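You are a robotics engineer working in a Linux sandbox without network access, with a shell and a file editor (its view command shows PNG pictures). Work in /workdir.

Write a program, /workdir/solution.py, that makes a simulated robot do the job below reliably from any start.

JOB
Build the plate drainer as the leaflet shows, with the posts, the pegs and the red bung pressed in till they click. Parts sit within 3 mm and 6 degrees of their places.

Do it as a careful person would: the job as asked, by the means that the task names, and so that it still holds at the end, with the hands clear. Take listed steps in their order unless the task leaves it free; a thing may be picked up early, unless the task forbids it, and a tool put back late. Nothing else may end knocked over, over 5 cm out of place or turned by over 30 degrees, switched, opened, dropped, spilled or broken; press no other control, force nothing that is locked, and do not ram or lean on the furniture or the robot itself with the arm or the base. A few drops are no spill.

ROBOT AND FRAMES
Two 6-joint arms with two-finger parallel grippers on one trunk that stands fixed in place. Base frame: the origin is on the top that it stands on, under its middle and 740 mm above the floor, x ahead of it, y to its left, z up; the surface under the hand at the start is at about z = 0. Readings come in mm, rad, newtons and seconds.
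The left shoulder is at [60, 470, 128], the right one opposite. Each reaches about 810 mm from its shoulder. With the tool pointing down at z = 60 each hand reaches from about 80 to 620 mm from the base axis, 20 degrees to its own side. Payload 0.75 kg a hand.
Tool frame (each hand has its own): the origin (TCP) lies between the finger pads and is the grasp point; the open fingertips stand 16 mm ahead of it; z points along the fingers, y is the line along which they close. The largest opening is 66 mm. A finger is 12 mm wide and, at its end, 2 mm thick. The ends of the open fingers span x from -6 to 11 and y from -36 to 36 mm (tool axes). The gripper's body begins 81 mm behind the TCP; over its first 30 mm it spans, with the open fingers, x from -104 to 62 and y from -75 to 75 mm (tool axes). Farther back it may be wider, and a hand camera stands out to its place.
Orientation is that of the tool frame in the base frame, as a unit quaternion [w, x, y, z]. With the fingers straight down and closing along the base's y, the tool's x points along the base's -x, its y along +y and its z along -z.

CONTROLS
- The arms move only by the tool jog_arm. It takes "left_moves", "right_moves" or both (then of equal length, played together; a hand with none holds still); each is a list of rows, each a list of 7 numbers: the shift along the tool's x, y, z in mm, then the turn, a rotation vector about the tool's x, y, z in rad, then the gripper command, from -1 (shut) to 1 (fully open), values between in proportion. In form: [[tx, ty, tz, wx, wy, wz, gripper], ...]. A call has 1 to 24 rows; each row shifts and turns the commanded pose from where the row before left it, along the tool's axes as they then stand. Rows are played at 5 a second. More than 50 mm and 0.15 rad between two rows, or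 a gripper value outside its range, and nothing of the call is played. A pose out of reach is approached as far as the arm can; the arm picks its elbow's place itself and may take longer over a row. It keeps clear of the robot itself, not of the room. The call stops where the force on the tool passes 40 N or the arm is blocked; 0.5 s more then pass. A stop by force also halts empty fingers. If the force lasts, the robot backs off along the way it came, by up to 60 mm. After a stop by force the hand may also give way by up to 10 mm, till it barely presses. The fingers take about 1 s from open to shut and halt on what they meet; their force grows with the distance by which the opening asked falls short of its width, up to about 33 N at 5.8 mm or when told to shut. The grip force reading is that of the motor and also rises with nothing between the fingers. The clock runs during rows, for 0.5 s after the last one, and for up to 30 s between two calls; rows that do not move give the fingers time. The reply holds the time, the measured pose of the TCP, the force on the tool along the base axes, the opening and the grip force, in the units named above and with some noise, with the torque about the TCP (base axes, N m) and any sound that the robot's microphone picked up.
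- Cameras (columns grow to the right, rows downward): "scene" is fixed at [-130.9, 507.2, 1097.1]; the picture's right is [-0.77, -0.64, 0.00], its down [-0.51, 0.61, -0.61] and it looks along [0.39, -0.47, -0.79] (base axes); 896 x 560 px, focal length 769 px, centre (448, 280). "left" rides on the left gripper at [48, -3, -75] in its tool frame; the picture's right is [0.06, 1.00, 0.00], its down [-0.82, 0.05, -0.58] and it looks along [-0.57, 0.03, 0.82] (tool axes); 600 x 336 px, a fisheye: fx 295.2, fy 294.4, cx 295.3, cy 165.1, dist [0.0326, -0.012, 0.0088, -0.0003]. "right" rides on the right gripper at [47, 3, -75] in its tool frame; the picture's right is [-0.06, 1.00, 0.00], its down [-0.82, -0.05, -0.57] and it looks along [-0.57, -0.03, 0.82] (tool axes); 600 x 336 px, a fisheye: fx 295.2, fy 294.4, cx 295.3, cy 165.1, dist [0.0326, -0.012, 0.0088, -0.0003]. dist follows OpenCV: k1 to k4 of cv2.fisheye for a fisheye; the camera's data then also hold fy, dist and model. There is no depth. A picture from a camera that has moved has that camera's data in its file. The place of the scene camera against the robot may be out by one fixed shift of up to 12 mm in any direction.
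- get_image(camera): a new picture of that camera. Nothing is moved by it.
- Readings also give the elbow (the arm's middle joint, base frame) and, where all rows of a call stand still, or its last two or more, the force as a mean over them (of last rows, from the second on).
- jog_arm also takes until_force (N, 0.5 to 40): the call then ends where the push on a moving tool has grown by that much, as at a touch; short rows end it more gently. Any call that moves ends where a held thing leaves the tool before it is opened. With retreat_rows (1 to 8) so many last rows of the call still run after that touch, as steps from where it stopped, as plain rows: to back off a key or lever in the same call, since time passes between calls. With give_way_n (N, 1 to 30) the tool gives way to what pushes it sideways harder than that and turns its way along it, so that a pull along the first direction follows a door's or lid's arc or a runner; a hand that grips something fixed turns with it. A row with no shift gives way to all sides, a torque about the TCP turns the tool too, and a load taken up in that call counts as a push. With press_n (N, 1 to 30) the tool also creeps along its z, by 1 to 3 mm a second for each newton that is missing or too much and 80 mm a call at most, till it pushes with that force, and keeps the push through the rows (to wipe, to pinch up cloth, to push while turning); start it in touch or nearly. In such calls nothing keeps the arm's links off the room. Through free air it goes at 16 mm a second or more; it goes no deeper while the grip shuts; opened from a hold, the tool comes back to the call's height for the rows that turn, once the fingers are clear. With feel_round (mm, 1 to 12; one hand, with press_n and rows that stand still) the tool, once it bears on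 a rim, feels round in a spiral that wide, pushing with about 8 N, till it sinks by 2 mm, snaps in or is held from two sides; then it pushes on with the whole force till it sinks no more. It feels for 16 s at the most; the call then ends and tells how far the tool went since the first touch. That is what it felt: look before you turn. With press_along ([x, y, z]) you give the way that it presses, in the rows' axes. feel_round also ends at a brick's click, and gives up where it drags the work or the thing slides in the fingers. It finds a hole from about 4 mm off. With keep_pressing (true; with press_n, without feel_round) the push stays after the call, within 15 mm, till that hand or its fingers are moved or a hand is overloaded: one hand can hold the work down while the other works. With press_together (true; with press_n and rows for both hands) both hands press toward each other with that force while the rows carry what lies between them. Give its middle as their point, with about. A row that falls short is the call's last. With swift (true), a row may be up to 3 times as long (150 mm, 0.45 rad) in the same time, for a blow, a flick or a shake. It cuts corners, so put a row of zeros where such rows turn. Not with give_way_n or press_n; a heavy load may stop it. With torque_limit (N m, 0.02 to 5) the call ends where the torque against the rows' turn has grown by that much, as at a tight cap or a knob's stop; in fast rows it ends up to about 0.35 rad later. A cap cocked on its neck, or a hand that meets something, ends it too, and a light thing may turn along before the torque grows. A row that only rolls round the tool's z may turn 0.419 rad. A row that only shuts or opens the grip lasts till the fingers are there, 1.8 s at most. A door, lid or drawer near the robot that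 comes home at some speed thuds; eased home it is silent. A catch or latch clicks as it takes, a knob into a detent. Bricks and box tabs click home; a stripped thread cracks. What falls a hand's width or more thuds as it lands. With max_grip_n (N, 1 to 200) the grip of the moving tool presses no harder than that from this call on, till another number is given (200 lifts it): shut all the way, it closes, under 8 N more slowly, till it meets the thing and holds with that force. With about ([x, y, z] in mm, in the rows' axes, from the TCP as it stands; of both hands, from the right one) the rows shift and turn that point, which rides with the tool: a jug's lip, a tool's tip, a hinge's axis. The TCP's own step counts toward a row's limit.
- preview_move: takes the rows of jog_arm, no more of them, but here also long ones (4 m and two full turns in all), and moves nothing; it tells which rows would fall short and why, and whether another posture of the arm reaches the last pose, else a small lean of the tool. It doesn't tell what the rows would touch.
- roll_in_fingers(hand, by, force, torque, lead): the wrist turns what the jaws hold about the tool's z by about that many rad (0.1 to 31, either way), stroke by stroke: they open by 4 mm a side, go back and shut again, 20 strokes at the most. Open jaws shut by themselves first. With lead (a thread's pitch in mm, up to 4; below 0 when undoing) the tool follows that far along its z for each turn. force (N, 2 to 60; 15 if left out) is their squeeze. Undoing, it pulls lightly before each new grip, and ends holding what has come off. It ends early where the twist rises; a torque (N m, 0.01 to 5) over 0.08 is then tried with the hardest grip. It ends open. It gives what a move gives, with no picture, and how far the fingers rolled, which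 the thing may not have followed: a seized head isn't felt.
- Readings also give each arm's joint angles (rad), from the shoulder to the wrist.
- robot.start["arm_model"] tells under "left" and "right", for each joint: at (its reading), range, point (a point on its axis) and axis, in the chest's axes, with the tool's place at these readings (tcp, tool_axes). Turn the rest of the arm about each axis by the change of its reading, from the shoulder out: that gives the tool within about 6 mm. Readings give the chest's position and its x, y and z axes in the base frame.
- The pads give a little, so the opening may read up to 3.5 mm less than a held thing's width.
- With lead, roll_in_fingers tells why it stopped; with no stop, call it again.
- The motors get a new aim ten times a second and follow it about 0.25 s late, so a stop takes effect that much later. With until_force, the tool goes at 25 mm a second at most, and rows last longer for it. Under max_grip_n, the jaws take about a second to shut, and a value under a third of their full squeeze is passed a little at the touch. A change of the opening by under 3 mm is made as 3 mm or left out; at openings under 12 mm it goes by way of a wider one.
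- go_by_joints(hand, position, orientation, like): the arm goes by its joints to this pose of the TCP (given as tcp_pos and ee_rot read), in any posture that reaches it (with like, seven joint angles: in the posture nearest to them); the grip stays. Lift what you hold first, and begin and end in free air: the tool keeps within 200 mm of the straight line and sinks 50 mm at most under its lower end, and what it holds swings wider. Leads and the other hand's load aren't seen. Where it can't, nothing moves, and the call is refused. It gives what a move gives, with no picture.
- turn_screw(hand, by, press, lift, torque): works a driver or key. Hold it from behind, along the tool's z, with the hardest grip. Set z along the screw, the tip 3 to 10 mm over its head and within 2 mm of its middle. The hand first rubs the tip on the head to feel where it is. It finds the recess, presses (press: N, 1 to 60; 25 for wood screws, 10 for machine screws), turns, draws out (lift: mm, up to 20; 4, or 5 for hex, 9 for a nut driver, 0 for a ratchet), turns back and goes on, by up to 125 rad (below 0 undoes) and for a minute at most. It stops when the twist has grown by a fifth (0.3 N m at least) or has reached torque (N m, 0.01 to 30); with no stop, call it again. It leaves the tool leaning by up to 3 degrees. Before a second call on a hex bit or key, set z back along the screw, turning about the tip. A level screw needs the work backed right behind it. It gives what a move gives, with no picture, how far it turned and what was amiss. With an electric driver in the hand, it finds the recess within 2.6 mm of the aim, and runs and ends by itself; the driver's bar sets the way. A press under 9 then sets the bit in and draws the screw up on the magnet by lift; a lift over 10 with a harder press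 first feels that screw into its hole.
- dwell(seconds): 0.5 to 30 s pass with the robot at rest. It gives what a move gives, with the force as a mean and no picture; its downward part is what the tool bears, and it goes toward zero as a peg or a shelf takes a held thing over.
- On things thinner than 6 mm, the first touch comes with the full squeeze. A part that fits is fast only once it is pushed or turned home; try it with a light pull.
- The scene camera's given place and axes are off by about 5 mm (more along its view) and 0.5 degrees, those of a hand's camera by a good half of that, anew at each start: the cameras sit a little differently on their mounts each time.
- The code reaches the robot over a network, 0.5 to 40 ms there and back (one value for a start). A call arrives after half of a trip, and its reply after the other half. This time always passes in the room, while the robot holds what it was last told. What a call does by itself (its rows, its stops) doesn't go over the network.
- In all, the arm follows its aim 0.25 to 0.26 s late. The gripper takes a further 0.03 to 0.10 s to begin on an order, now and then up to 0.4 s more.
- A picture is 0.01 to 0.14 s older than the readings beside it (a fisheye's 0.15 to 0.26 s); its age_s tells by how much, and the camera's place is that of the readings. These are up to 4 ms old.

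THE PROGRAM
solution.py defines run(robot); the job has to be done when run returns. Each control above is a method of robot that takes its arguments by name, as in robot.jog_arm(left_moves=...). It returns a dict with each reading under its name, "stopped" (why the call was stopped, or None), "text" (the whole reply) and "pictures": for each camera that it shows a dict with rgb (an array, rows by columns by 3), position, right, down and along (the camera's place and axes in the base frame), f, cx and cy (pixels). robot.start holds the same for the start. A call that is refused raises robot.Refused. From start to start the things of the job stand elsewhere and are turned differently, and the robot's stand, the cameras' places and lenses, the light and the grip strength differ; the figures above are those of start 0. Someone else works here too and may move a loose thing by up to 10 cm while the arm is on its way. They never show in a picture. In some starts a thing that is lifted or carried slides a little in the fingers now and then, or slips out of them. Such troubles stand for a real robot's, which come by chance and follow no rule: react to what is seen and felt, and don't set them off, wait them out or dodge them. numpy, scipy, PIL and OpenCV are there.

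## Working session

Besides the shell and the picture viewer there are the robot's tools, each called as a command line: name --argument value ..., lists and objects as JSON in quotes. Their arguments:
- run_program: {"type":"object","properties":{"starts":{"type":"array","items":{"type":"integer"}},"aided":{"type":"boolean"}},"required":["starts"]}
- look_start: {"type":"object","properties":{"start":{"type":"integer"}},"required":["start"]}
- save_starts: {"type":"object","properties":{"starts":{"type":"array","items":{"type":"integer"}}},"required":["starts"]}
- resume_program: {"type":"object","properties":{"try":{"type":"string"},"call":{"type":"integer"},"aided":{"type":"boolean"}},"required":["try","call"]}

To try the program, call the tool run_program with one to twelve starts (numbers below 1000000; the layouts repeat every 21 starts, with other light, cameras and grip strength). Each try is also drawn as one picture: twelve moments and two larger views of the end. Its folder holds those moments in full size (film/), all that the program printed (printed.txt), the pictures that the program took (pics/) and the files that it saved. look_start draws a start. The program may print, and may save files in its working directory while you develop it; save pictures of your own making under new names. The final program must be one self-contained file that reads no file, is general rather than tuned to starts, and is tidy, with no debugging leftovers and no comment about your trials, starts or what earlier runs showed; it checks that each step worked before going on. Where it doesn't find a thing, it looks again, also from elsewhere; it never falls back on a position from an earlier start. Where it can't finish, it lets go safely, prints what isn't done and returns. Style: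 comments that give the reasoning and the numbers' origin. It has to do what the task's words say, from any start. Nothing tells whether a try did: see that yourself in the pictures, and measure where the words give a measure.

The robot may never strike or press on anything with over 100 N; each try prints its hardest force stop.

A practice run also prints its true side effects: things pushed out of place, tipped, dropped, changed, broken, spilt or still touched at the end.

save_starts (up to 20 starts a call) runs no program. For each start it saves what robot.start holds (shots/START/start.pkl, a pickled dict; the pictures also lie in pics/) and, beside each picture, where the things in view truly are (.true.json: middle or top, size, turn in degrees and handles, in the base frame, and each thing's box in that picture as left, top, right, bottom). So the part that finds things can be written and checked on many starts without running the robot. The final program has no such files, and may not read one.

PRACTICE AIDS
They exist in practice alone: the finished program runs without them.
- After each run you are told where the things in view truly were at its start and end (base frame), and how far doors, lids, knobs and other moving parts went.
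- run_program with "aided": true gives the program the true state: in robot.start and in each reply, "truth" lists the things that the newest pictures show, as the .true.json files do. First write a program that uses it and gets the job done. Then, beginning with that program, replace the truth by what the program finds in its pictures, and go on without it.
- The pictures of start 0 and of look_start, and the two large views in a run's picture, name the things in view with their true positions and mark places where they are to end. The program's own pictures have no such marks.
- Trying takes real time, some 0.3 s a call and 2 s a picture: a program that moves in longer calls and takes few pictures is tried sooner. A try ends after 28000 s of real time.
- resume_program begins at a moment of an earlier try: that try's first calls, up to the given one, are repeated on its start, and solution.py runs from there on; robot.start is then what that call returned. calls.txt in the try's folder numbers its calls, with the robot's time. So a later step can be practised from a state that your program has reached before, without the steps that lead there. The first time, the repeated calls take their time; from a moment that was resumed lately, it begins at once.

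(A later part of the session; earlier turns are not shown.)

run_program --starts '[0,14,21,35,42,56]' --aided true

```text
start 0: the program ran to its end; ended at 126 s after 89 calls; force stops 0; side effects: none; picture: runs/010_start0/film.png
truly, at the start (base frame, mm): drainer base middle [411.0, -190.0, 16.0], turned -86.0 degrees; plate hoop middle [358.0, 160.0, 52.0], turned -92.0 degrees; plate hoop middle [357.0, 130.0, 52.0], turned -92.0 degrees; plate hoop middle [356.0, 100.0, 52.0], turned -92.0 degrees; plate hoop middle [355.0, 70.0, 52.0], turned -92.0 degrees; plate hoop middle [354.0, 40.0, 52.0], turned -92.0 degrees; plate hoop middle [353.0, 10.0, 52.0], turned -92.0 degrees; spoon caddy middle [456.0, -456.0, 43.0], turned -56.0 degrees; caddy divider middle [359.0, 190.0, 81.0], turned -2.0 degrees; long rail middle [153.0, -71.0, 5.0], turned 76.0 degrees; short rail middle [383.0, 251.0, 5.0], turned -6.0 degrees; long rail middle [226.0, -340.0, 5.0], turned -90.0 degrees; short rail middle [476.0, 90.0, 5.0], turned -91.0 degrees; drain bung middle [625.0, 110.0, 13.0], turned -159.0 degrees; corner post middle [279.0, -411.0, 60.0], turned -65.0 degrees; corner post middle [298.0, -452.0, 60.0], turned -65.0 degrees
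truly, at the end (base frame, mm): drainer base middle [397.0, -217.0, 16.0], turned -89.0 degrees; plate hoop middle [358.0, 160.0, 52.0], turned -92.0 degrees; plate hoop middle [357.0, 130.0, 52.0], turned -92.0 degrees; plate hoop middle [356.0, 100.0, 52.0], turned -92.0 degrees; plate hoop middle [355.0, 70.0, 52.0], turned -92.0 degrees; plate hoop middle [354.0, 40.0, 52.0], turned -92.0 degrees; plate hoop middle [353.0, 10.0, 52.0], turned -92.0 degrees; spoon caddy middle [456.0, -456.0, 43.0], turned -56.0 degrees; caddy divider middle [359.0, 190.0, 81.0], turned -2.0 degrees; long rail middle [153.0, -71.0, 5.0], turned 76.0 degrees; short rail middle [383.0, 251.0, 5.0], turned -6.0 degrees; long rail middle [226.0, -340.0, 5.0], turned -90.0 degrees; short rail middle [476.0, 90.0, 5.0], turned -91.0 degrees; drain bung middle [625.0, 110.0, 13.0], turned -159.0 degrees; corner post middle [277.0, -412.0, 60.0], turned -65.0 degrees; corner post middle [296.0, -453.0, 60.0], turned -65.0 degrees
39] gap 11.2 lag [ -3.  37.  26. -15. -20.  -2.] 
  lean50 [ 14.76  -1.1  -32.46] F [ 1.84  2.75 18.  ] gap 0.0 lag [-11.  16.  26. -14.  -7.   5.] heard: snap
  relax [ -3.38   4.74 -14.02] F [  1.97   1.3  -10.23] gap 0.0 lag [ -3. -35.  -3.  -5.  -4.  -3.] 
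  opened [ 1.35 -0.4   7.49] 
  [54] r base n=431 s=0.75 [12.82 -5.47  0.11] [-0.08 -0.   -2.7 ] REJECTED
  [54] r peg n=36 s=0.47 [ 5.5  -2.61 -0.39] [ 1.79  4.26 -0.52] 
  [55] l base n=513 s=0.29 [ 3.97 -2.52  1.36] [-0.14 -0.1   1.18] REJECTED
  [55] l peg n=82 s=0.56 [ 2.54 -6.78  2.27] [-2.47 -0.74 -0.62] 
  seat [ 1.23 -1.34  0.63 -0.44  3.87  0.07]
== post plan 0.43 0 0.7 s
  [59] r block n=222 s=0.71 [-0.75 -1.84 -0.01] [-0.05  0.    0.04] 
  settle 0.8375459720538954
  miss [ 0.43  0.6  -0.8 ] [-0.09 -0.07  0.04] gap 14.6 moved [-0.28 -0.4  -1.57] 
  lifted gap 14.6 [-0.1  0.  -6.2] 
  [66] r post n=58 s=0.61 [-0.37 -0.6   1.49] [-0.55  1.27 -0.01] 
  [66] r base n=349 s=0.21 [ 2.8  -1.05 -0.73] [-0.08 -0.12 -1.08] REJECTED
  [68] r post n=58 s=0.59 [-0.12 -0.1   0.01] [-0.07  0.07 -0.01] 
  [68] r base n=341 s=0.41 [ 3.17  1.78 -0.81] [-0.05 -0.12 -2.28] REJECTED
  above [ 0.28 -0.29 20.19] F [-5.5 -2.8 -1.1] gap 14.6 lag [  3.   4.  -4. -10.  -8.   3.] 
  enter [ 3.02 -1.35 17.48] F [ 2.9  1.3 12.6] gap 14.6 lag [ -2.   9.  16. -10.  -9.   8.] 
  mid [ 8.19 -2.38 15.88] F [ 1.43  2.34 19.75] gap 14.6 lag [ -8.  20.  24. -15.  -8.  -4.] 
  down [ 9.87 -2.81  9.23] F [-0.59  2.53 21.72] gap 14.6 lag [-10.  26.  25. -14.  -8.  -4.] 
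  lean10 [10.17 -2.57  3.07] F [-0.37  3.06 21.86] gap 14.6 lag [-10.  26.  25. -15.  -8.   1.] 
  lean20 [11.32 -2.66 -7.06] F [-0.05  3.55 21.57] gap 14.6 lag [-10.  25.  27. -18.  -9.   5.] 
  lean30 [ 12.78  -2.55 -16.22] F [ 0.32  3.79 21.44] gap 14.6 lag [-14.  26.  29. -18. -10.   1.] 
  lean40 [ 15.36  -2.93 -26.32] F [ 2.6   5.69 19.87] gap 14.6 lag [-17.  24.  31. -20.  -6.   0.] 
  lean50 [ 22.09  -3.39 -35.24] F [ 7.78 11.07 16.79] gap 14.6 lag [-26.  26.  33. -25.   9.   3.] 
  relax [-4.09  2.5  -6.11] F [ 0.24  0.79 -5.52] gap 14.6 lag [ -3. -10.  -6.  -5.   3.  -3.] 
  opened [ 0.51 -0.37  1.04] 
  [87] r base n=612 s=0.74 [20.57 -9.87  1.29] [ 0.1   0.11 -2.12] REJECTED
  [87] r post n=78 s=0.42 [ 9.71  2.31 -1.73] [-2.05  3.93  1.17] REJECTED
  [88] l base n=523 s=0.72 [20.14 -9.02  0.38] [ 0.09 -0.03 -1.99] REJECTED
  [88] l post n=77 s=0.38 [ 1.99 -1.27 10.67] [-0.07  0.27 -0.  ] REJECTED
  seat [0. 0. 0. 0. 0. 0.]
real time 203 from 13:17:39

start 14: the program crashed; ended at 79 s after 53 calls; force stops 1, the hardest at 40 N; side effects: pr peg0 is still touched; picture: runs/010_start14/film.png
truly, at the start (base frame, mm): drainer base middle [419.0, -181.0, 16.0], turned -92.0 degrees; plate hoop middle [333.0, 195.0, 52.0], turned -89.0 degrees; plate hoop middle [333.0, 165.0, 52.0], turned -89.0 degrees; plate hoop middle [334.0, 135.0, 52.0], turned -89.0 degrees; plate hoop middle [335.0, 105.0, 52.0], turned -89.0 degrees; plate hoop middle [336.0, 75.0, 52.0], turned -89.0 degrees; plate hoop middle [336.0, 45.0, 52.0], turned -89.0 degrees; spoon caddy middle [509.0, -481.0, 43.0], turned -71.0 degrees; caddy divider middle [332.0, 225.0, 81.0], turned 1.0 degrees; long rail middle [166.0, -92.0, 5.0], turned -114.0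 degrees; short rail middle [455.0, 87.0, 5.0], turned -90.0 degrees; long rail middle [181.0, -388.0, 5.0], turned -89.0 degrees; short rail middle [539.0, 151.0, 5.0], turned -112.0 degrees; drain bung middle [147.0, 142.0, 13.0], turned 5.0 degrees; corner post middle [366.0, -428.0, 60.0], turned -127.0 degrees; corner post middle [339.0, -463.0, 60.0], turned -127.0 degrees
truly, at the end (base frame, mm): drainer base middle [419.0, -181.0, 16.0], turned -92.0 degrees; plate hoop middle [333.0, 195.0, 52.0], turned -89.0 degrees; plate hoop middle [333.0, 165.0, 52.0], turned -89.0 degrees; plate hoop middle [334.0, 135.0, 52.0], turned -89.0 degrees; plate hoop middle [335.0, 105.0, 52.0], turned -89.0 degrees; plate hoop middle [336.0, 75.0, 52.0], turned -89.0 degrees; plate hoop middle [336.0, 45.0, 52.0], turned -89.0 degrees; spoon caddy middle [509.0, -481.0, 43.0], turned -71.0 degrees; caddy divider middle [332.0, 225.0, 81.0], turned 1.0 degrees; long rail middle [166.0, -92.0, 5.0], turned -114.0 degrees; short rail middle [455.0, 87.0, 5.0], turned -90.0 degrees; long rail middle [181.0, -388.0, 5.0], turned -89.0 degrees; short rail middle [539.0, 151.0, 5.0], turned -112.0 degrees; drain bung middle [147.0, 142.0, 13.0], turned 5.0 degrees; corner post middle [366.0, -428.0, 60.0], turned -128.0 degrees; corner post middle [338.0, -464.0, 60.0], turned -128.0 degrees

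  [28] r block n=272 s=0.68 [ 0.5  -0.26 -0.38] [ 0.01 -0.22 -0.05] 
  settle 0.5553391405430406
  miss [-0.19 -0.29  0.87] [ 0.36 -0.28 -0.13] gap 11.2 moved [-0.74 -0.64 -0.54] 
  lifted gap 11.2 [ 1.2 -0.9 -4.9] 
  [35] r peg n=50 s=0.49 [-0.18 -0.06  0.39] [ 0.02  0.25 -0.  ] 
  [35] r base n=281 s=0.86 [ 0.52 -0.2  -0.16] [-0.06 -0.02 -0.  ] 
  [37] r peg n=50 s=0.47 [ 0.13  0.14 -0.03] [ 0.05 -0.02  0.01] 
  [37] r base n=256 s=0.83 [ 0.11  0.16 -0.44] [0.02 0.02 0.06] 
  above [ 0.28  0.88 21.69] F [-3.5 -1.6  0.3] gap 11.2 lag [-2.  3.  8. -4. -2. -4.] 
  enter [-1.05 -0.17 15.34] F [2.1 1.1 5.5] gap 11.2 lag [ 1.  5. 10. -5. -7.  3.] 
  mid [-1.8  -1.99 14.84] F [ 3.1   1.53 12.73] gap 11.2 lag [  2.   5.  20.  -3. -22.   5.] 
  down [-3.09 -4.87 14.37] F [ 0.32 -0.36 20.3 ] gap 11.5 lag [  3.  22.  23.  -1. -21.   5.] 
  lean10 [-3.81 -5.75 13.98] F [-1.77 -1.34 28.36] gap 11.8 lag [  3.  33.  24.  -0. -25.   5.] 
  lean20 [-4.25 -7.39 11.05] F [-6.78 -4.24 34.77] gap 12.1 lag [  4.  46.  29.  -1. -32.   5.] 
  lean30 [ -5.06 -11.59   6.04] F [-6.34 -4.47 35.48] gap 13.3 lag [  5.  57.  27.  -4. -22.   5.] 
real time 118 from 13:18:02
Traceback (most recent call last):
  File "solution.py", line 1363, in run
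    try: go(robot,n)
         ~~^^^^^^^^^
  File "solution.py", line 1473, in go
    job(B,B.all(PEG)[0],base,shift(*PEG_SOCKETS[0],8),38,18,press)
    ~~~^^^^^^^^^^^^^^^^^^^^^^^^^^^^^^^^^^^^^^^^^^^^^^^^^^^^^^^^^^^
  File "solution.py", line 1466, in job
    pick(B,R,part,p[1],p[2],rise);insert(B,R,part,holder,seat,p[3],depth,press);release(B,R,part,holder,seat,p[3],p[1])
                                  ~~~~~~^^^^^^^^^^^^^^^^^^^^^^^^^^^^^^^^^^^^^^^
  File "solution.py", line 1449, in insert
    lean(arm,goal(-k));state(f'lean{k}',arm,part,frame())
    ~~~~^^^^^^^^^^^^^^
  File "solution.py", line 1429, in lean
    arm.play(list(np.linspace(arm.command,q,rows+1)[1:])+[q,q])
    ~~~~~~~~^^^^^^^^^^^^^^^^^^^^^^^^^^^^^^^^^^^^^^^^^^^^^^^^^^^
  File "solution.py", line 928, in play
    raise Trouble(f"the {self.side} arm {reply['stopped']}")
<run_path>.Trouble: the right arm stopped in row 4 (right hand): the force on the tool passed its limit at 40 N (the readings are from after the stop); the commanded pose is now the measured one

start 21: the program ran to its end; ended at 117 s after 83 calls; force stops 0; side effects: none; picture: runs/010_start21/film.png
truly, at the start (base frame, mm): drainer base middle [411.0, -190.0, 16.0], turned -86.0 degrees; plate hoop middle [358.0, 160.0, 52.0], turned -92.0 degrees; plate hoop middle [357.0, 130.0, 52.0], turned -92.0 degrees; plate hoop middle [356.0, 100.0, 52.0], turned -92.0 degrees; plate hoop middle [355.0, 70.0, 52.0], turned -92.0 degrees; plate hoop middle [354.0, 40.0, 52.0], turned -92.0 degrees; plate hoop middle [353.0, 10.0, 52.0], turned -92.0 degrees; spoon caddy middle [456.0, -456.0, 43.0], turned -56.0 degrees; caddy divider middle [359.0, 190.0, 81.0], turned -2.0 degrees; long rail middle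 [153.0, -71.0, 5.0], turned 76.0 degrees; short rail middle [383.0, 251.0, 5.0], turned -6.0 degrees; long rail middle [226.0, -340.0, 5.0], turned -90.0 degrees; short rail middle [476.0, 90.0, 5.0], turned -91.0 degrees; drain bung middle [625.0, 110.0, 13.0], turned -159.0 degrees; corner post middle [279.0, -411.0, 60.0], turned -65.0 degrees; corner post middle [298.0, -452.0, 60.0], turned -65.0 degrees
truly, at the end (base frame, mm): drainer base middle [411.0, -191.0, 16.0], turned -86.0 degrees; plate hoop middle [358.0, 160.0, 52.0], turned -92.0 degrees; plate hoop middle [357.0, 130.0, 52.0], turned -92.0 degrees; plate hoop middle [356.0, 100.0, 52.0], turned -92.0 degrees; plate hoop middle [355.0, 70.0, 52.0], turned -92.0 degrees; plate hoop middle [354.0, 40.0, 52.0], turned -92.0 degrees; plate hoop middle [353.0, 10.0, 52.0], turned -92.0 degrees; spoon caddy middle [456.0, -456.0, 43.0], turned -56.0 degrees; caddy divider middle [359.0, 190.0, 81.0], turned -2.0 degrees; long rail middle [153.0, -71.0, 5.0], turned 76.0 degrees; short rail middle [383.0, 251.0, 5.0], turned -6.0 degrees; long rail middle [226.0, -340.0, 5.0], turned -90.0 degrees; short rail middle [476.0, 90.0, 5.0], turned -91.0 degrees; drain bung middle [625.0, 110.0, 13.0], turned -159.0 degrees; corner post middle [277.0, -412.0, 60.0], turned -65.0 degrees; corner post middle [296.0, -453.0, 60.0], turned -65.0 degrees
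] F [2.5 0.7 3.7] gap 11.0 lag [-1.  0.  3. -6. -3.  0.] 
  enter [ 1.19 -0.05 16.06] F [ 1.3 -0.4  3.9] gap 11.0 lag [-1.  4.  4. -6. -2.  3.] 
  mid [ 2.83 -1.96 15.23] F [ 4.39  1.87 12.92] gap 11.0 lag [-1. 11.  5. -6. -2.  6.] 
  down [ 4.99 -1.78  6.76] F [0.88 1.17 7.64] gap 11.3 lag [-3.  8. 11. -7. -4.  3.] 
  press10 [ 4.93 -1.7   5.32] F [ 1.84  1.52 12.13] gap 11.0 lag [-3.  8.  6. -7.  2.  4.] 
  press20 [ 8.48 -2.13  4.71] F [ 1.02  0.96 20.28] gap 11.3 lag [ -6.  15.  -8. -10.  28.   3.] 
  press30 [ 12.29  -2.61 -10.5 ] F [-2.58 -0.67 24.7 ] gap 11.3 lag [ -9.   3. -42. -12.  91.   3.] 
  opened [ -2.94  -3.34 -14.75] 
  [53] r base n=367 s=0.82 [-0.01  0.07  0.13] [-0.02 -0.02 -0.07] 
  [53] r peg n=76 s=0.60 [ 1.12 -0.89  5.51] [-0.42 -0.66  0.18] 
  [54] l base n=500 s=0.63 [-0.35  0.54  0.04] [ 0.03 -0.11  0.09] 
  [54] l peg n=82 s=0.58 [-0.37  0.49 -0.36] [-0.07 -0.06  0.09] 
  seat [ 0.78 -0.48  5.23 -0.41 -0.65  0.06]
== post plan 0.43 0 0.7 s
  [58] r block n=213 s=0.68 [-0.16 -3.26 -0.12] [-0.09 -0.01  0.13] 
  settle 1.0420652416424252
  miss [ 0.32 -0.81 -1.14] [-0.07  0.04  0.7 ] gap 14.4 moved [ 0.03  0.24 -0.83] 
  lifted gap 14.4 [ 1.4  1.1 -5.7] 
  [65] r post n=57 s=0.64 [1.88 0.22 0.93] [ 0.22 -0.32 -0.  ] 
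  [65] r base n=178 s=0.75 [0.03 0.59 0.37] [0.05 0.04 0.04] 
  [67] r post n=57 s=0.66 [ 0.08 -0.06  0.05] [-0.04 -0.05 -0.  ] 
  [67] r base n=192 s=0.74 [-0.08  0.32  0.28] [ 0.05  0.03 -0.01] 
  above [-0.5  -0.46 21.2 ] F [0.9 0.3 3.2] gap 14.4 lag [ -5. -28. -12.   8.  -5.  -4.] 
  enter [ 0.88 -0.31 13.15] F [1.2 1.2 3.8] gap 14.4 lag [ -4. -31. -11.   7.  -2.   0.] 
  mid [ 1.09 -0.44  8.77] F [0.91 1.22 3.22] gap 14.4 lag [ -3. -33. -14.   2.  -2.   2.] 
  down [ 2.36 -0.85  1.98] F [-1.24  1.    9.85] gap 14.4 lag [ -2. -27. -13.   0.  -2.   6.] 
  press10 [ 3.58 -1.3   1.91] F [-2.12  0.42 12.14] gap 14.6 lag [ -2. -27. -13.  -0.   2.   6.] 
  press20 [ 5.46 -1.24 -2.92] F [-4.74 -0.75 19.56] gap 14.6 lag [ -3. -32. -26.  -2.  30.   6.] heard: snap
  press30 [  9.31  -0.75 -25.25] F [-2.79  0.1  20.82] gap 14.6 lag [ -8. -76. -60.  -4. 118.   6.] 
  opened [-4.4  -3.09 -8.93] 
  [81] r base n=356 s=0.70 [-0.02  0.26  0.53] [0.06 0.06 0.1 ] 
  [81] r post n=81 s=0.68 [ 0.15 -0.14  1.83] [0.39 0.15 0.03] 
  [82] l base n=436 s=0.61 [-0.97 -0.35 -0.32] [-0.09 -0.01  0.13] 
  [82] l post n=79 s=0.60 [-0.47  0.26 -1.51] [-0.2  -0.06  0.02] 
  seat [ 0.14 -0.01  1.    0.17  0.01  0.  ]
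real time 192 from 13:17:40

start 35: the program crashed; ended at 83 s after 55 calls; force stops 0; side effects: none; picture: runs/010_start35/film.png
truly, at the start (base frame, mm): drainer base middle [419.0, -181.0, 16.0], turned -92.0 degrees; plate hoop middle [333.0, 195.0, 52.0], turned -89.0 degrees; plate hoop middle [334.0, 165.0, 52.0], turned -89.0 degrees; plate hoop middle [334.0, 135.0, 52.0], turned -89.0 degrees; plate hoop middle [335.0, 105.0, 52.0], turned -89.0 degrees; plate hoop middle [336.0, 75.0, 52.0], turned -89.0 degrees; plate hoop middle [336.0, 45.0, 52.0], turned -89.0 degrees; spoon caddy middle [509.0, -481.0, 43.0], turned -71.0 degrees; caddy divider middle [332.0, 225.0, 81.0], turned 1.0 degrees; long rail middle [166.0, -92.0, 5.0], turned -114.0 degrees; short rail middle [455.0, 87.0, 5.0], turned -90.0 degrees; long rail middle [181.0, -388.0, 5.0], turned -89.0 degrees; short rail middle [540.0, 151.0, 5.0], turned -112.0 degrees; drain bung middle [147.0, 142.0, 13.0], turned 5.0 degrees; corner post middle [366.0, -428.0, 60.0], turned -127.0 degrees; corner post middle [339.0, -464.0, 60.0], turned -127.0 degrees
truly, at the end (base frame, mm): drainer base middle [419.0, -181.0, 16.0], turned -92.0 degrees; plate hoop middle [333.0, 195.0, 52.0], turned -89.0 degrees; plate hoop middle [334.0, 165.0, 52.0], turned -89.0 degrees; plate hoop middle [334.0, 135.0, 52.0], turned -89.0 degrees; plate hoop middle [335.0, 105.0, 52.0], turned -89.0 degrees; plate hoop middle [336.0, 75.0, 52.0], turned -89.0 degrees; plate hoop middle [336.0, 45.0, 52.0], turned -89.0 degrees; spoon caddy middle [509.0, -481.0, 43.0], turned -71.0 degrees; caddy divider middle [332.0, 225.0, 81.0], turned 1.0 degrees; long rail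 middle [166.0, -92.0, 5.0], turned -114.0 degrees; short rail middle [455.0, 87.0, 5.0], turned -90.0 degrees; long rail middle [181.0, -388.0, 5.0], turned -89.0 degrees; short rail middle [540.0, 151.0, 5.0], turned -112.0 degrees; drain bung middle [147.0, 142.0, 13.0], turned 5.0 degrees; corner post middle [366.0, -428.0, 60.0], turned -127.0 degrees; corner post middle [339.0, -464.0, 60.0], turned -127.0 degrees
616038020686
  miss [-0.2   0.42 -0.81] [ 0.11 -0.26 -0.57] gap 11.0 moved [-0.66  0.23  1.14] 
  lifted gap 11.0 [ 0.9  1.  -5.6] 
  [36] r peg n=45 s=0.43 [-0.79  0.49  0.06] [ 0.31 -0.08  0.01] REJECTED
  [36] r base n=341 s=0.75 [ 0.45 -0.34  0.06] [-0.07  0.06  0.07] 
  [38] r peg n=46 s=0.44 [-1.63  0.55 -0.18] [0.33 0.4  0.  ] REJECTED
  [38] r base n=315 s=0.76 [ 0.29 -0.09 -0.17] [-0.05  0.01  0.01] 
  above [ 0.33  0.35 20.4 ] F [ 0.9 -0.2  3.6] gap 11.0 lag [ 1.  9.  2. -0. -5.  2.] 
  enter [ 1.18 -0.01 13.92] F [1.8 0.9 4.6] gap 11.0 lag [-3.  8.  3. -2. -3. -7.] 
  mid [ 2.88 -0.4  11.56] F [1.82 1.3  7.86] gap 11.0 lag [ -1.   3.  10.  -9. -10.   1.] 
  down [ 3.93 -0.82  6.83] F [0.83 0.96 9.76] gap 11.0 lag [ -2.  11.  11.  -9. -12.   1.] 
  press10 [ 5.55 -0.94  5.99] F [ 0.07  0.8  12.4 ] gap 11.0 lag [ -2.  11.   9. -11.  -4.   1.] 
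  press20 [ 9.33 -1.73  5.07] F [-0.09  0.69 20.45] gap 11.3 lag [ -4.  14.   2. -12.  18.   1.] 
  press30 [13.37 -2.39 -5.47] F [-3.79 -1.07 26.59] gap 11.3 lag [ -6.   7. -26. -14.  71.   1.] 
  opened [ -4.04  -3.21 -21.86] 
  [52] r base n=312 s=0.74 [ 0.03 -0.05  0.28] [-0.08  0.03 -0.01] 
  [52] r peg n=84 s=0.39 [ 0.54 -0.18  5.94] [0.43 0.33 0.18] REJECTED
  [53] l base n=477 s=0.67 [-1.27  0.29 -0.75] [ 0.06  0.02 -0.12] 
  [53] l peg n=60 s=0.70 [ 0.39 -0.22  5.5 ] [-0.1   0.03 -0.01] 
  seat [ 0.19 -0.15  5.16 -0.12  0.19 -0.  ]
== post plan 0.39 0 0.4 s
real time 136 from 13:17:39
Traceback (most recent call last):
  File "solution.py", line 1363, in run
    try: go(robot,n)
         ~~^^^^^^^^^
  File "solution.py", line 1474, in go
    job(B,B.all(POST)[0],base,shift(*CORNERS[3],10),38,18,press)
    ~~~^^^^^^^^^^^^^^^^^^^^^^^^^^^^^^^^^^^^^^^^^^^^^^^^^^^^^^^^^
  File "solution.py", line 1466, in job
    pick(B,R,part,p[1],p[2],rise);insert(B,R,part,holder,seat,p[3],depth,press);release(B,R,part,holder,seat,p[3],p[1])
    ~~~~^^^^^^^^^^^^^^^^^^^^^^^^^
  File "solution.py", line 1407, in pick
    arm.open_to(grasp.opening);B.travel(arm,arm.solve(goal(STANDOFF)))
                               ~~~~~~~~^^^^^^^^^^^^^^^^^^^^^^^^^^^^^^^
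  File "solution.py", line 1289, in travel
    raise Trouble(f"the {arm.side} arm finds no free way")
<run_path>.Trouble: the right arm finds no free way

start 42: the program ran to its end; ended at 150 s after 113 calls; force stops 0; side effects: none; picture: runs/010_start42/film.png
truly, at the start (base frame, mm): drainer base middle [411.0, -191.0, 16.0], turned -86.0 degrees; plate hoop middle [358.0, 159.0, 52.0], turned -92.0 degrees; plate hoop middle [357.0, 129.0, 52.0], turned -92.0 degrees; plate hoop middle [356.0, 100.0, 52.0], turned -92.0 degrees; plate hoop middle [355.0, 70.0, 52.0], turned -92.0 degrees; plate hoop middle [354.0, 40.0, 52.0], turned -92.0 degrees; plate hoop middle [353.0, 10.0, 52.0], turned -92.0 degrees; spoon caddy middle [456.0, -456.0, 43.0], turned -56.0 degrees; caddy divider middle [360.0, 189.0, 81.0], turned -2.0 degrees; long rail middle [153.0, -71.0, 5.0], turned 76.0 degrees; short rail middle [383.0, 251.0, 5.0], turned -6.0 degrees; long rail middle [226.0, -340.0, 5.0], turned -90.0 degrees; short rail middle [476.0, 90.0, 5.0], turned -91.0 degrees; drain bung middle [625.0, 109.0, 13.0], turned -159.0 degrees; corner post middle [279.0, -411.0, 60.0], turned -65.0 degrees; corner post middle [298.0, -452.0, 60.0], turned -65.0 degrees
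truly, at the end (base frame, mm): drainer base middle [411.0, -191.0, 16.0], turned -86.0 degrees; plate hoop middle [358.0, 159.0, 52.0], turned -92.0 degrees; plate hoop middle [357.0, 129.0, 52.0], turned -92.0 degrees; plate hoop middle [356.0, 100.0, 52.0], turned -92.0 degrees; plate hoop middle [355.0, 70.0, 52.0], turned -92.0 degrees; plate hoop middle [406.0, -119.0, 56.0], turned -86.0 degrees; plate hoop middle [404.0, -95.0, 56.0], turned -86.0 degrees; spoon caddy middle [388.0, -281.0, 58.0], turned -86.0 degrees; long rail middle [153.0, -71.0, 5.0], turned 76.0 degrees; short rail middle [383.0, 251.0, 5.0], turned -6.0 degrees; long rail middle [226.0, -340.0, 5.0], turned -90.0 degrees; short rail middle [476.0, 90.0, 5.0], turned -91.0 degrees; drain bung middle [625.0, 109.0, 13.0], turned -159.0 degrees; corner post middle [279.0, -411.0, 60.0], turned -65.0 degrees; corner post middle [298.0, -452.0, 60.0], turned -65.0 degrees; corner post middle [317.0, -493.0, 60.0], turned -65.0 degrees
.6 moved [-0.02 -0.    0.2 ] 
  lifted gap 3.6 [-7.1 -8.7 -4.9] 
  [62] r hoop n=54 s=0.44 [-2.87 -4.55 -1.73] [-2.41  1.17  0.37] REJECTED
  [62] r base n=625 s=0.80 [0.48 0.35 0.17] [ 0.04  0.01 -0.02] 
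  [64] r hoop n=53 s=0.51 [-3.01 -4.32 -1.75] [-2.28  1.22  0.2 ] 
  [64] r base n=526 s=0.80 [ 0.03 -0.   -0.21] [0.02 0.01 0.04] 
  above [-0.8   0.64 27.53 -0.23  0.64 27.41] F [ 8.1  6.3 -0.4] gap 3.6 lag [  3. -22.  11.   1.  -8.   2.] 
  enter [-0.81 -1.88 20.66 -1.04 -1.88 20.72] F [1.5 1.8 3.1] gap 3.6 lag [-1.  5.  7.  1. -7.  2.] 
  mid [-3.69 -0.06 13.12 -3.26 -0.06 12.49] F [0.52 0.88 3.58] gap 3.6 lag [-6.  0.  6. -2. -5.  1.] 
  down [-4.22  0.11  2.18 -3.55  0.11  1.61] F [0.11 0.5  3.71] gap 3.6 lag [-5.  1.  9. -5. -9.  5.] 
  opened [ 0.99 -1.48 -0.51] 
  [79] r base n=644 s=0.80 [0.69 0.71 0.01] [ 0.02  0.04 -0.08] 
  [79] r hoop n=107 s=0.49 [-1.53  0.26 -5.16] [-0.24 -2.36  0.93] 
  [80] l base n=761 s=0.60 [-0.55 -1.7  -0.19] [ 0.03 -0.12 -0.04] 
  [80] l hoop n=68 s=0.42 [-0.22 -1.81  2.8 ] [0.07 0.41 0.03] REJECTED
  seat [-0.85  0.32 -3.65 -0.42 -2.2   1.  ]
  [83] r caddy n=161 s=0.70 [-0.26  1.02 -0.28] [0.03 0.03 0.2 ] 
== caddy plan 0.43 0 0.1 s
  [86] r caddy n=187 s=0.74 [0.58 0.66 0.03] [-0.01 -0.06  0.05] 
  settle 0.45741113010593365
  miss [ 0.35  0.19 -0.46] [ 0.28 -0.03 -0.09] gap 57.1 moved [-0.1  -0.04  0.23] 
  lifted gap 57.1 [ 0.5  0.5 -6.7] 
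  [94] r caddy n=177 s=0.78 [-0.11 -0.23  0.15] [-0.1   0.14 -0.48] 
  [94] r base n=370 s=0.79 [-0.08 -0.04  0.45] [-0.    0.07  0.07] 
  [96] r caddy n=177 s=0.74 [ 0.04 -0.03  0.04] [-0.01 -0.01 -0.04] 
  [96] r base n=319 s=0.79 [-0.19  0.44  0.33] [0.04 0.04 0.01] 
  above [ 0.55 -0.41 19.21  0.41 -0.29 18.94] F [-5.4 -3.3 -2.1] gap 57.1 lag [ 3.  1. -1. -4. -5.  5.] 
  enter [-1.21  1.28 15.19 -1.38  1.42 14.8 ] F [ 0.8  0.7 11.1] gap 57.1 lag [-2.  6. 11. -0. -9. -6.] 
  mid [-1.8   2.62 12.57 -1.93  2.73 12.04] F [-2.93 -1.12 14.22] gap 57.1 lag [ -1.  12.  16.  -3. -16.  -5.] 
  down [-2.15  0.26  5.89 -2.05  0.18  5.59] F [-5.61 -2.55 17.68] gap 57.1 lag [ -3.  20.  11.  -5. -20.  -2.] 
  opened [ 0.6   0.39 -6.92] 
  [111] r base n=546 s=0.80 [-0.23 -0.08  0.61] [-0.01  0.06 -0.01] 
  [111] r caddy n=160 s=0.48 [-1.18  0.98 12.97] [5.06 0.24 0.65] 
  [112] l base n=319 s=0.66 [-0.84 -0.05 -0.87] [-0.01  0.11  0.04] 
  [112] l caddy n=183 s=0.24 [-0.52 -0.79  0.23] [-0.23  0.4   0.04] REJECTED
  seat [-0.41 -0.18 13.09  4.23 -0.06  0.65]
real time 228 from 13:17:40

start 56: the program crashed; ended at 132 s after 95 calls; force stops 0; side effects: none; picture: runs/010_start56/film.png
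truly, at the start (base frame, mm): drainer base middle [419.0, -181.0, 16.0], turned -92.0 degrees; plate hoop middle [333.0, 195.0, 52.0], turned -89.0 degrees; plate hoop middle [334.0, 165.0, 52.0], turned -89.0 degrees; plate hoop middle [334.0, 135.0, 52.0], turned -89.0 degrees; plate hoop middle [335.0, 105.0, 52.0], turned -89.0 degrees; plate hoop middle [336.0, 75.0, 52.0], turned -89.0 degrees; plate hoop middle [336.0, 45.0, 52.0], turned -89.0 degrees; spoon caddy middle [509.0, -481.0, 43.0], turned -71.0 degrees; caddy divider middle [332.0, 225.0, 81.0], turned 1.0 degrees; long rail middle [166.0, -92.0, 5.0], turned -114.0 degrees; short rail middle [455.0, 87.0, 5.0], turned -90.0 degrees; long rail middle [181.0, -388.0, 5.0], turned -89.0 degrees; short rail middle [540.0, 151.0, 5.0], turned -112.0 degrees; drain bung middle [147.0, 142.0, 13.0], turned 5.0 degrees; corner post middle [366.0, -428.0, 60.0], turned -127.0 degrees; corner post middle [339.0, -464.0, 60.0], turned -127.0 degrees
truly, at the end (base frame, mm): drainer base middle [419.0, -181.0, 16.0], turned -92.0 degrees; plate hoop middle [333.0, 195.0, 52.0], turned -88.0 degrees; plate hoop middle [333.0, 165.0, 52.0], turned -88.0 degrees; plate hoop middle [334.0, 135.0, 52.0], turned -88.0 degrees; plate hoop middle [335.0, 105.0, 52.0], turned -88.0 degrees; plate hoop middle [422.0, -109.0, 56.0], turned -92.0 degrees; plate hoop middle [423.0, -83.0, 56.0], turned -92.0 degrees; spoon caddy middle [505.0, -485.0, 43.0], turned -74.0 degrees; caddy divider middle [332.0, 225.0, 81.0], turned 2.0 degrees; long rail middle [166.0, -92.0, 5.0], turned -114.0 degrees; short rail middle [455.0, 87.0, 5.0], turned -90.0 degrees; long rail middle [181.0, -388.0, 5.0], turned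 -89.0 degrees; short rail middle [540.0, 151.0, 5.0], turned -112.0 degrees; drain bung middle [147.0, 142.0, 13.0], turned 5.0 degrees; corner post middle [366.0, -428.0, 60.0], turned -127.0 degrees; corner post middle [339.0, -464.0, 60.0], turned -127.0 degrees
 0.67 -0.36 27.    0.29 -0.36 27.15] F [6.8 7.2 0.7] gap 3.6 lag [ -2. -21.  12.  -4.  -8.   3.] 
  enter [ 1.03 -3.54 23.74  0.29 -3.53 24.63] F [3.  1.9 9.1] gap 3.6 lag [ 1.  9. 14.  2. -2. -8.] 
  mid [ 7.04 -4.54 23.12  6.49 -4.52 25.03] F [ 4.27  4.68 15.29] gap 3.6 lag [ -2.  16.  26.  -1.  -2. -13.] 
  down [15.82 -5.38 21.63 15.54 -5.32 24.98] F [ 3.15  5.4  22.14] gap 3.6 lag [-10.  31.  34.  -6.   4. -16.] 
  opened [ -2.76  -8.66 -24.44] 
  [83] r base n=534 s=0.78 [ 0.18 -0.13  0.27] [ 0.02 -0.01 -0.02] 
  [83] r hoop n=108 s=0.32 [ 0.4  -2.77  5.02] [ 1.65 -1.98  1.75] REJECTED
  [84] l base n=759 s=0.55 [-0.83 -0.13 -0.28] [-0.   -0.   -0.01] 
  [84] l hoop n=64 s=0.74 [-0.63 -0.54 -0.74] [ 0.37 -1.24 -0.51] 
  seat [-0.42 -0.36 -0.79  0.46 -0.96 -0.4 ]
  [87] r caddy n=116 s=0.74 [0.56 1.1  0.48] [ 0.03 -0.07  0.04] 
== caddy plan 0.4 0 0.1 s
  [90] r caddy n=173 s=0.80 [ 0.2  -0.35  0.39] [ 0.01 -0.06  0.25] 
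  settle 0.9260087647379913
  miss [-0.87 -0.29  0.3 ] [ 0.02 -0.06  0.04] gap 57.1 moved [ 0.12 -0.45 -0.02] 
real time 188 from 13:18:00
Traceback (most recent call last):
  File "solution.py", line 1363, in run
    try: go(robot,n)
         ~~^^^^^^^^^
  File "solution.py", line 1477, in go
    c=B.all(CADDY)[0];close(c,40);job(B,c,base,shift(*FENCE,FLOOR),25,16)
                                  ~~~^^^^^^^^^^^^^^^^^^^^^^^^^^^^^^^^^^^^
  File "solution.py", line 1466, in job
    pick(B,R,part,p[1],p[2],rise);insert(B,R,part,holder,seat,p[3],depth,press);release(B,R,part,holder,seat,p[3],p[1])
    ~~~~^^^^^^^^^^^^^^^^^^^^^^^^^
  File "solution.py", line 1414, in pick
    arm.go(shift(z=rise)@arm.place,speed=60);print('  lifted gap',arm.gap,arm.force,said(arm))
    ~~~~~~^^^^^^^^^^^^^^^^^^^^^^^^^^^^^^^^^^
  File "solution.py", line 987, in go
    self.follow(self.line(goals, speed), speed)
    ~~~~~~~~~~~^^^^^^^^^^^^^^^^^^^^^^^^^^^^^^^^
  File "solution.py", line 955, in follow
    self.play(commands + [command] * (len(rows) == 1))
    ~~~~~~~~~^^^^^^^^^^^^^^^^^^^^^^^^^^^^^^^^^^^^^^^^^
  File "solution.py", line 928, in play
    raise Trouble(f"the {self.side} arm {reply['stopped']}")
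<run_path>.Trouble: the right arm stopped in row 4 (right hand): the held thing left the tool; the commanded pose is now the measured one
```

```bash
cd /workdir && for s in 0 21 42 56; do echo "--- $s"; tail -n +11 runs/010_start$s/printed.txt | cut -c1-140 | head -$((s==0?26:22)); done; python3 ov.py runs/010_start21 w=600 c=150,0,450,170 35 37 39 44 45 49
```

```text
--- 0
  [25] r block n=491 s=0.69 [1.74 1.12 0.15] [-0.   -0.13  0.11] 
== peg plan 0.86 0 0.6 s
  [28] r block n=275 s=0.68 [0.54 0.4  0.4 ] [-0.04 -0.09  0.08] 
  settle 0.2776598867749648
  miss [ 0.01 -0.08 -0.53] [0.13 0.18 0.42] gap 11.1 moved [-0.22 -0.06 -0.71] 
  lifted gap 11.1 [-0.2  0.3 -5. ] 
  [35] r peg n=52 s=0.44 [-0.54 -0.53  1.4 ] [-0.44  0.11  0.  ] REJECTED
  [35] r base n=385 s=0.81 [0.24 0.18 0.28] [-0.03  0.03  0.06] 
  [37] r peg n=52 s=0.43 [-1.78 -0.44  1.16] [-0.41  0.76  0.  ] REJECTED
  [37] r base n=372 s=0.81 [ 0.16  0.32 -0.11] [-0.02  0.01  0.02] 
  above [-0.37 -0.53 20.74] F [1.5 0.8 3.2] gap 11.1 lag [-2.  7.  4. -3. -5. -5.] 
  enter [ 0.17 -1.14 13.88] F [1.3 0.5 3.2] gap 11.1 lag [-2.  5.  6. -1. -4. -7.] 
  mid [ 0.9  -0.44 11.31] F [1.61 0.89 4.56] gap 11.1 lag [  0.   0.  11.  -4. -15.   3.] 
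  down [ 2.   -0.91  4.97] F [-0.12  0.19  6.46] gap 11.1 lag [  1.   5.  12.  -6. -15.   4.] 
  lean10 [ 5.1  -1.82  2.52] F [ 2.58  1.69 13.33] gap 11.1 lag [  1.  11.  16. -10. -12.   6.] 
  lean20 [ 8.65 -2.58  2.01] F [-0.17  0.41 22.09] gap 11.2 lag [ -1.  27.  24. -13. -18.   6.] 
  lean30 [10.4  -2.95 -2.17] F [-4.24 -1.74 24.93] gap 11.3 lag [ -1.  40.  22. -15. -18.   6.] 
  lean40 [ 11.96  -3.   -12.51] F [-5.13 -1.75 24.39] gap 11.2 lag [ -3.  37.  26. -15. -20.  -2.] 
  lean50 [ 14.76  -1.1  -32.46] F [ 1.84  2.75 18.  ] gap 0.0 lag [-11.  16.  26. -14.  -7.   5.] heard: snap
  relax [ -3.38   4.74 -14.02] F [  1.97   1.3  -10.23] gap 0.0 lag [ -3. -35.  -3.  -5.  -4.  -3.] 
  opened [ 1.35 -0.4   7.49] 
  [54] r base n=431 s=0.75 [12.82 -5.47  0.11] [-0.08 -0.   -2.7 ] REJECTED
  [54] r peg n=36 s=0.47 [ 5.5  -2.61 -0.39] [ 1.79  4.26 -0.52] 
  [55] l base n=513 s=0.29 [ 3.97 -2.52  1.36] [-0.14 -0.1   1.18] REJECTED
  [55] l peg n=82 s=0.56 [ 2.54 -6.78  2.27] [-2.47 -0.74 -0.62] 
  seat [ 1.23 -1.34  0.63 -0.44  3.87  0.07]
--- 21
  [25] r block n=519 s=0.71 [ 2.78  0.44 -0.5 ] [-0.2  -0.18  0.14] 
== peg plan 0.86 0 0.6 s
  [28] r block n=271 s=0.66 [-0.21  1.1  -0.06] [ 0.01 -0.07  0.01] 
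  settle 0.8528780334915265
  miss [-0.62  0.41  0.84] [ 0.03 -0.29  0.21] gap 11.0 moved [-0.2  -0.01 -0.2 ] 
  lifted gap 11.0 [ 0.   0.6 -5.3] 
  [35] r peg n=48 s=0.50 [-1.25 -0.36  0.73] [-0.39  0.92 -0.  ] 
  [35] r base n=389 s=0.83 [0.32 0.09 0.23] [-0.02 -0.    0.  ] 
  [37] r peg n=48 s=0.50 [-0.1   0.01  0.13] [ 0.01 -0.03 -0.  ] 
  [37] r base n=369 s=0.82 [-0.24 -0.29  0.12] [-0.01  0.04  0.06] 
  above [-0.45  0.25 21.14] F [2.5 0.7 3.7] gap 11.0 lag [-1.  0.  3. -6. -3.  0.] 
  enter [ 1.19 -0.05 16.06] F [ 1.3 -0.4  3.9] gap 11.0 lag [-1.  4.  4. -6. -2.  3.] 
  mid [ 2.83 -1.96 15.23] F [ 4.39  1.87 12.92] gap 11.0 lag [-1. 11.  5. -6. -2.  6.] 
  down [ 4.99 -1.78  6.76] F [0.88 1.17 7.64] gap 11.3 lag [-3.  8. 11. -7. -4.  3.] 
  press10 [ 4.93 -1.7   5.32] F [ 1.84  1.52 12.13] gap 11.0 lag [-3.  8.  6. -7.  2.  4.] 
  press20 [ 8.48 -2.13  4.71] F [ 1.02  0.96 20.28] gap 11.3 lag [ -6.  15.  -8. -10.  28.   3.] 
  press30 [ 12.29  -2.61 -10.5 ] F [-2.58 -0.67 24.7 ] gap 11.3 lag [ -9.   3. -42. -12.  91.   3.] 
  opened [ -2.94  -3.34 -14.75] 
  [53] r base n=367 s=0.82 [-0.01  0.07  0.13] [-0.02 -0.02 -0.07] 
  [53] r peg n=76 s=0.60 [ 1.12 -0.89  5.51] [-0.42 -0.66  0.18] 
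  [54] l base n=500 s=0.63 [-0.35  0.54  0.04] [ 0.03 -0.11  0.09] 
  [54] l peg n=82 s=0.58 [-0.37  0.49 -0.36] [-0.07 -0.06  0.09] 
--- 42
== hoop plan 1.24 0 0.5 s
  [26] r stand n=671 s=0.53 [-1.43 -0.96  1.33] [0.04 0.25 0.06] 
  settle 0.8832050554586488
  miss [ 0.56 -0.18 -1.18] [0.14 0.29 0.44] gap 3.6 moved [-0.24  0.2  -0.6 ] 
  lifted gap 3.6 [ 1.7  1.3 -4.5] 
  [33] r hoop n=53 s=0.47 [-1.3   1.93  0.58] [ 1.31  0.93 -1.3 ] 
  [33] r base n=631 s=0.80 [-0.17 -0.34  0.21] [ 0.04 -0.02 -0.02] 
  [35] r hoop n=53 s=0.47 [-0.18  0.11  0.14] [ 0.03  0.14 -0.09] 
  [35] r base n=568 s=0.81 [ 0.02 -0.07 -0.05] [0.04 0.02 0.02] 
  above [-0.5  -0.02 27.55 -0.3  -0.02 27.78] F [ 1.3  0.9 -5.2] gap 3.6 lag [ -0. -22.  -3.   1.  -4.   4.] 
  enter [-0.75  0.89 22.5  -0.73  0.89 22.2 ] F [8.3 7.5 1.2] gap 3.6 lag [ -0. -20.  13.   2. -10.  -2.] 
  mid [-0.58  0.79 13.4  -0.61  0.8  12.7 ] F [2.87 1.88 2.65] gap 3.6 lag [ 2.  0.  7.  0. -8. -0.] 
  down [-1.03  1.41  3.37 -0.87  1.42  2.56] F [0.61 0.33 3.18] gap 3.6 lag [  2.   0.  13.   1. -14.   1.] 
  opened [ 0.06 -0.11 -2.55] 
  [48] r base n=637 s=0.79 [-0.27  0.3   0.46] [0.06 0.04 0.01] 
  [48] r hoop n=87 s=0.51 [-1.62 -1.6  -2.86] [1.8  0.13 0.41] 
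  [49] l base n=848 s=0.55 [ 0.36 -0.82  0.41] [ 0.18 -0.32 -0.05] 
  [49] l hoop n=114 s=0.82 [0.24 0.43 2.44] [-1.24  0.24  0.22] 
  seat [-0.87 -1.34 -0.52  0.79  0.23  0.61]
== hoop plan 1.4 0 0.6 s
  [53] r stand n=592 s=0.55 [0.89 1.46 0.13] [-0.03  0.02 -0.43] 
  settle 1.13539871830252
--- 56
== hoop plan 1.19 0 0.4 s
  [26] r stand n=630 s=0.54 [-2.21 -0.73  1.37] [0.   0.28 0.55] 
  settle 0.9191901110056744
  miss [ 0.08 -1.    0.51] [ 0.01 -0.05  0.05] gap 3.6 moved [-0.71 -0.25  0.19] 
  lifted gap 3.6 [ -7.5 -14.   -4.7] 
  [35] r hoop n=54 s=0.43 [ 1.69 -2.33 -1.37] [-1.3  -1.67  0.14] REJECTED
  [35] r base n=466 s=0.83 [-0.1  -0.25 -0.12] [ 0.   -0.01  0.1 ] 
  [37] r hoop n=52 s=0.41 [ 1.43 -2.17 -1.31] [-1.2  -1.46  0.07] REJECTED
  [37] r base n=430 s=0.83 [-0.14 -0.13 -0.29] [ 0.01  0.02 -0.01] 
  above [-0.56  0.69 29.49 -0.19  0.69 28.94] F [-2.  -3.1 -0.5] gap 3.6 lag [ 1.  5.  1. -0. -2. -2.] 
  enter [ 2.81 -0.82 18.82  3.36 -0.82 18.98] F [1.3 1.3 4. ] gap 3.6 lag [ 3. 12. -3.  0.  2.  7.] 
  mid [-1.47  0.59 15.39 -1.37  0.59 14.98] F [ 0.84 -0.27  3.25] gap 3.6 lag [ 4.  7.  2. -2. -6.  8.] 
  down [-3.39  0.86  4.52 -3.22  0.86  3.82] F [1.38 0.87 3.66] gap 3.6 lag [ 1.  6.  5. -0. -5.  6.] 
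  opened [-0.3  -0.3  -1.05] 
  [52] r base n=494 s=0.79 [-0.03 -0.   -0.17] [-0.01  0.02  0.07] 
  [52] r hoop n=107 s=0.47 [-0.21  0.45 -0.48] [ 0.11 -2.52 -0.16] 
  [53] l base n=875 s=0.53 [-1.64  0.94 -0.04] [ 0.01 -0.07  0.  ] 
  [53] l hoop n=114 s=0.78 [-0.16 -0.49  0.12] [-0.06  0.02 -0.02] 
  seat [-0.08  0.01 -0.1   0.08 -2.29 -0.17]
== hoop plan 1.44 11 0.6 s
  [57] r stand n=567 s=0.55 [ 0.69  0.06 -0.38] [-0.04  0.06 -0.06] 
  settle 1.4881470549190001Traceback (most recent call last):
  File "/workdir/ov.py", line 26, in <module>
    else:ims.append(show(run,int(a),crop,w,draw,log))
                    ~~~~^^^^^^^^^^^^^^^^^^^^^^^^^^^^
  File "/workdir/ov.py", line 10, in show
    ph,T=loadov(run,n,log);crop=crop or (0,0,600,336);s=w/(crop[2]-crop[0])
         ~~~~~~^^^^^^^^^^^
  File "/workdir/ov.py", line 5, in loadov
    log=log or pickle.load(open(run+'/log.pkl','rb'));d=pickle.load(open(f'{run}/ov/{n:04d}.pkl','rb'))
                                                                    ~~~~^^^^^^^^^^^^^^^^^^^^^^^^^^^^^^
FileNotFoundError: [Errno 2] No such file or directory: 'runs/010_start21/ov/0039.pkl'
```

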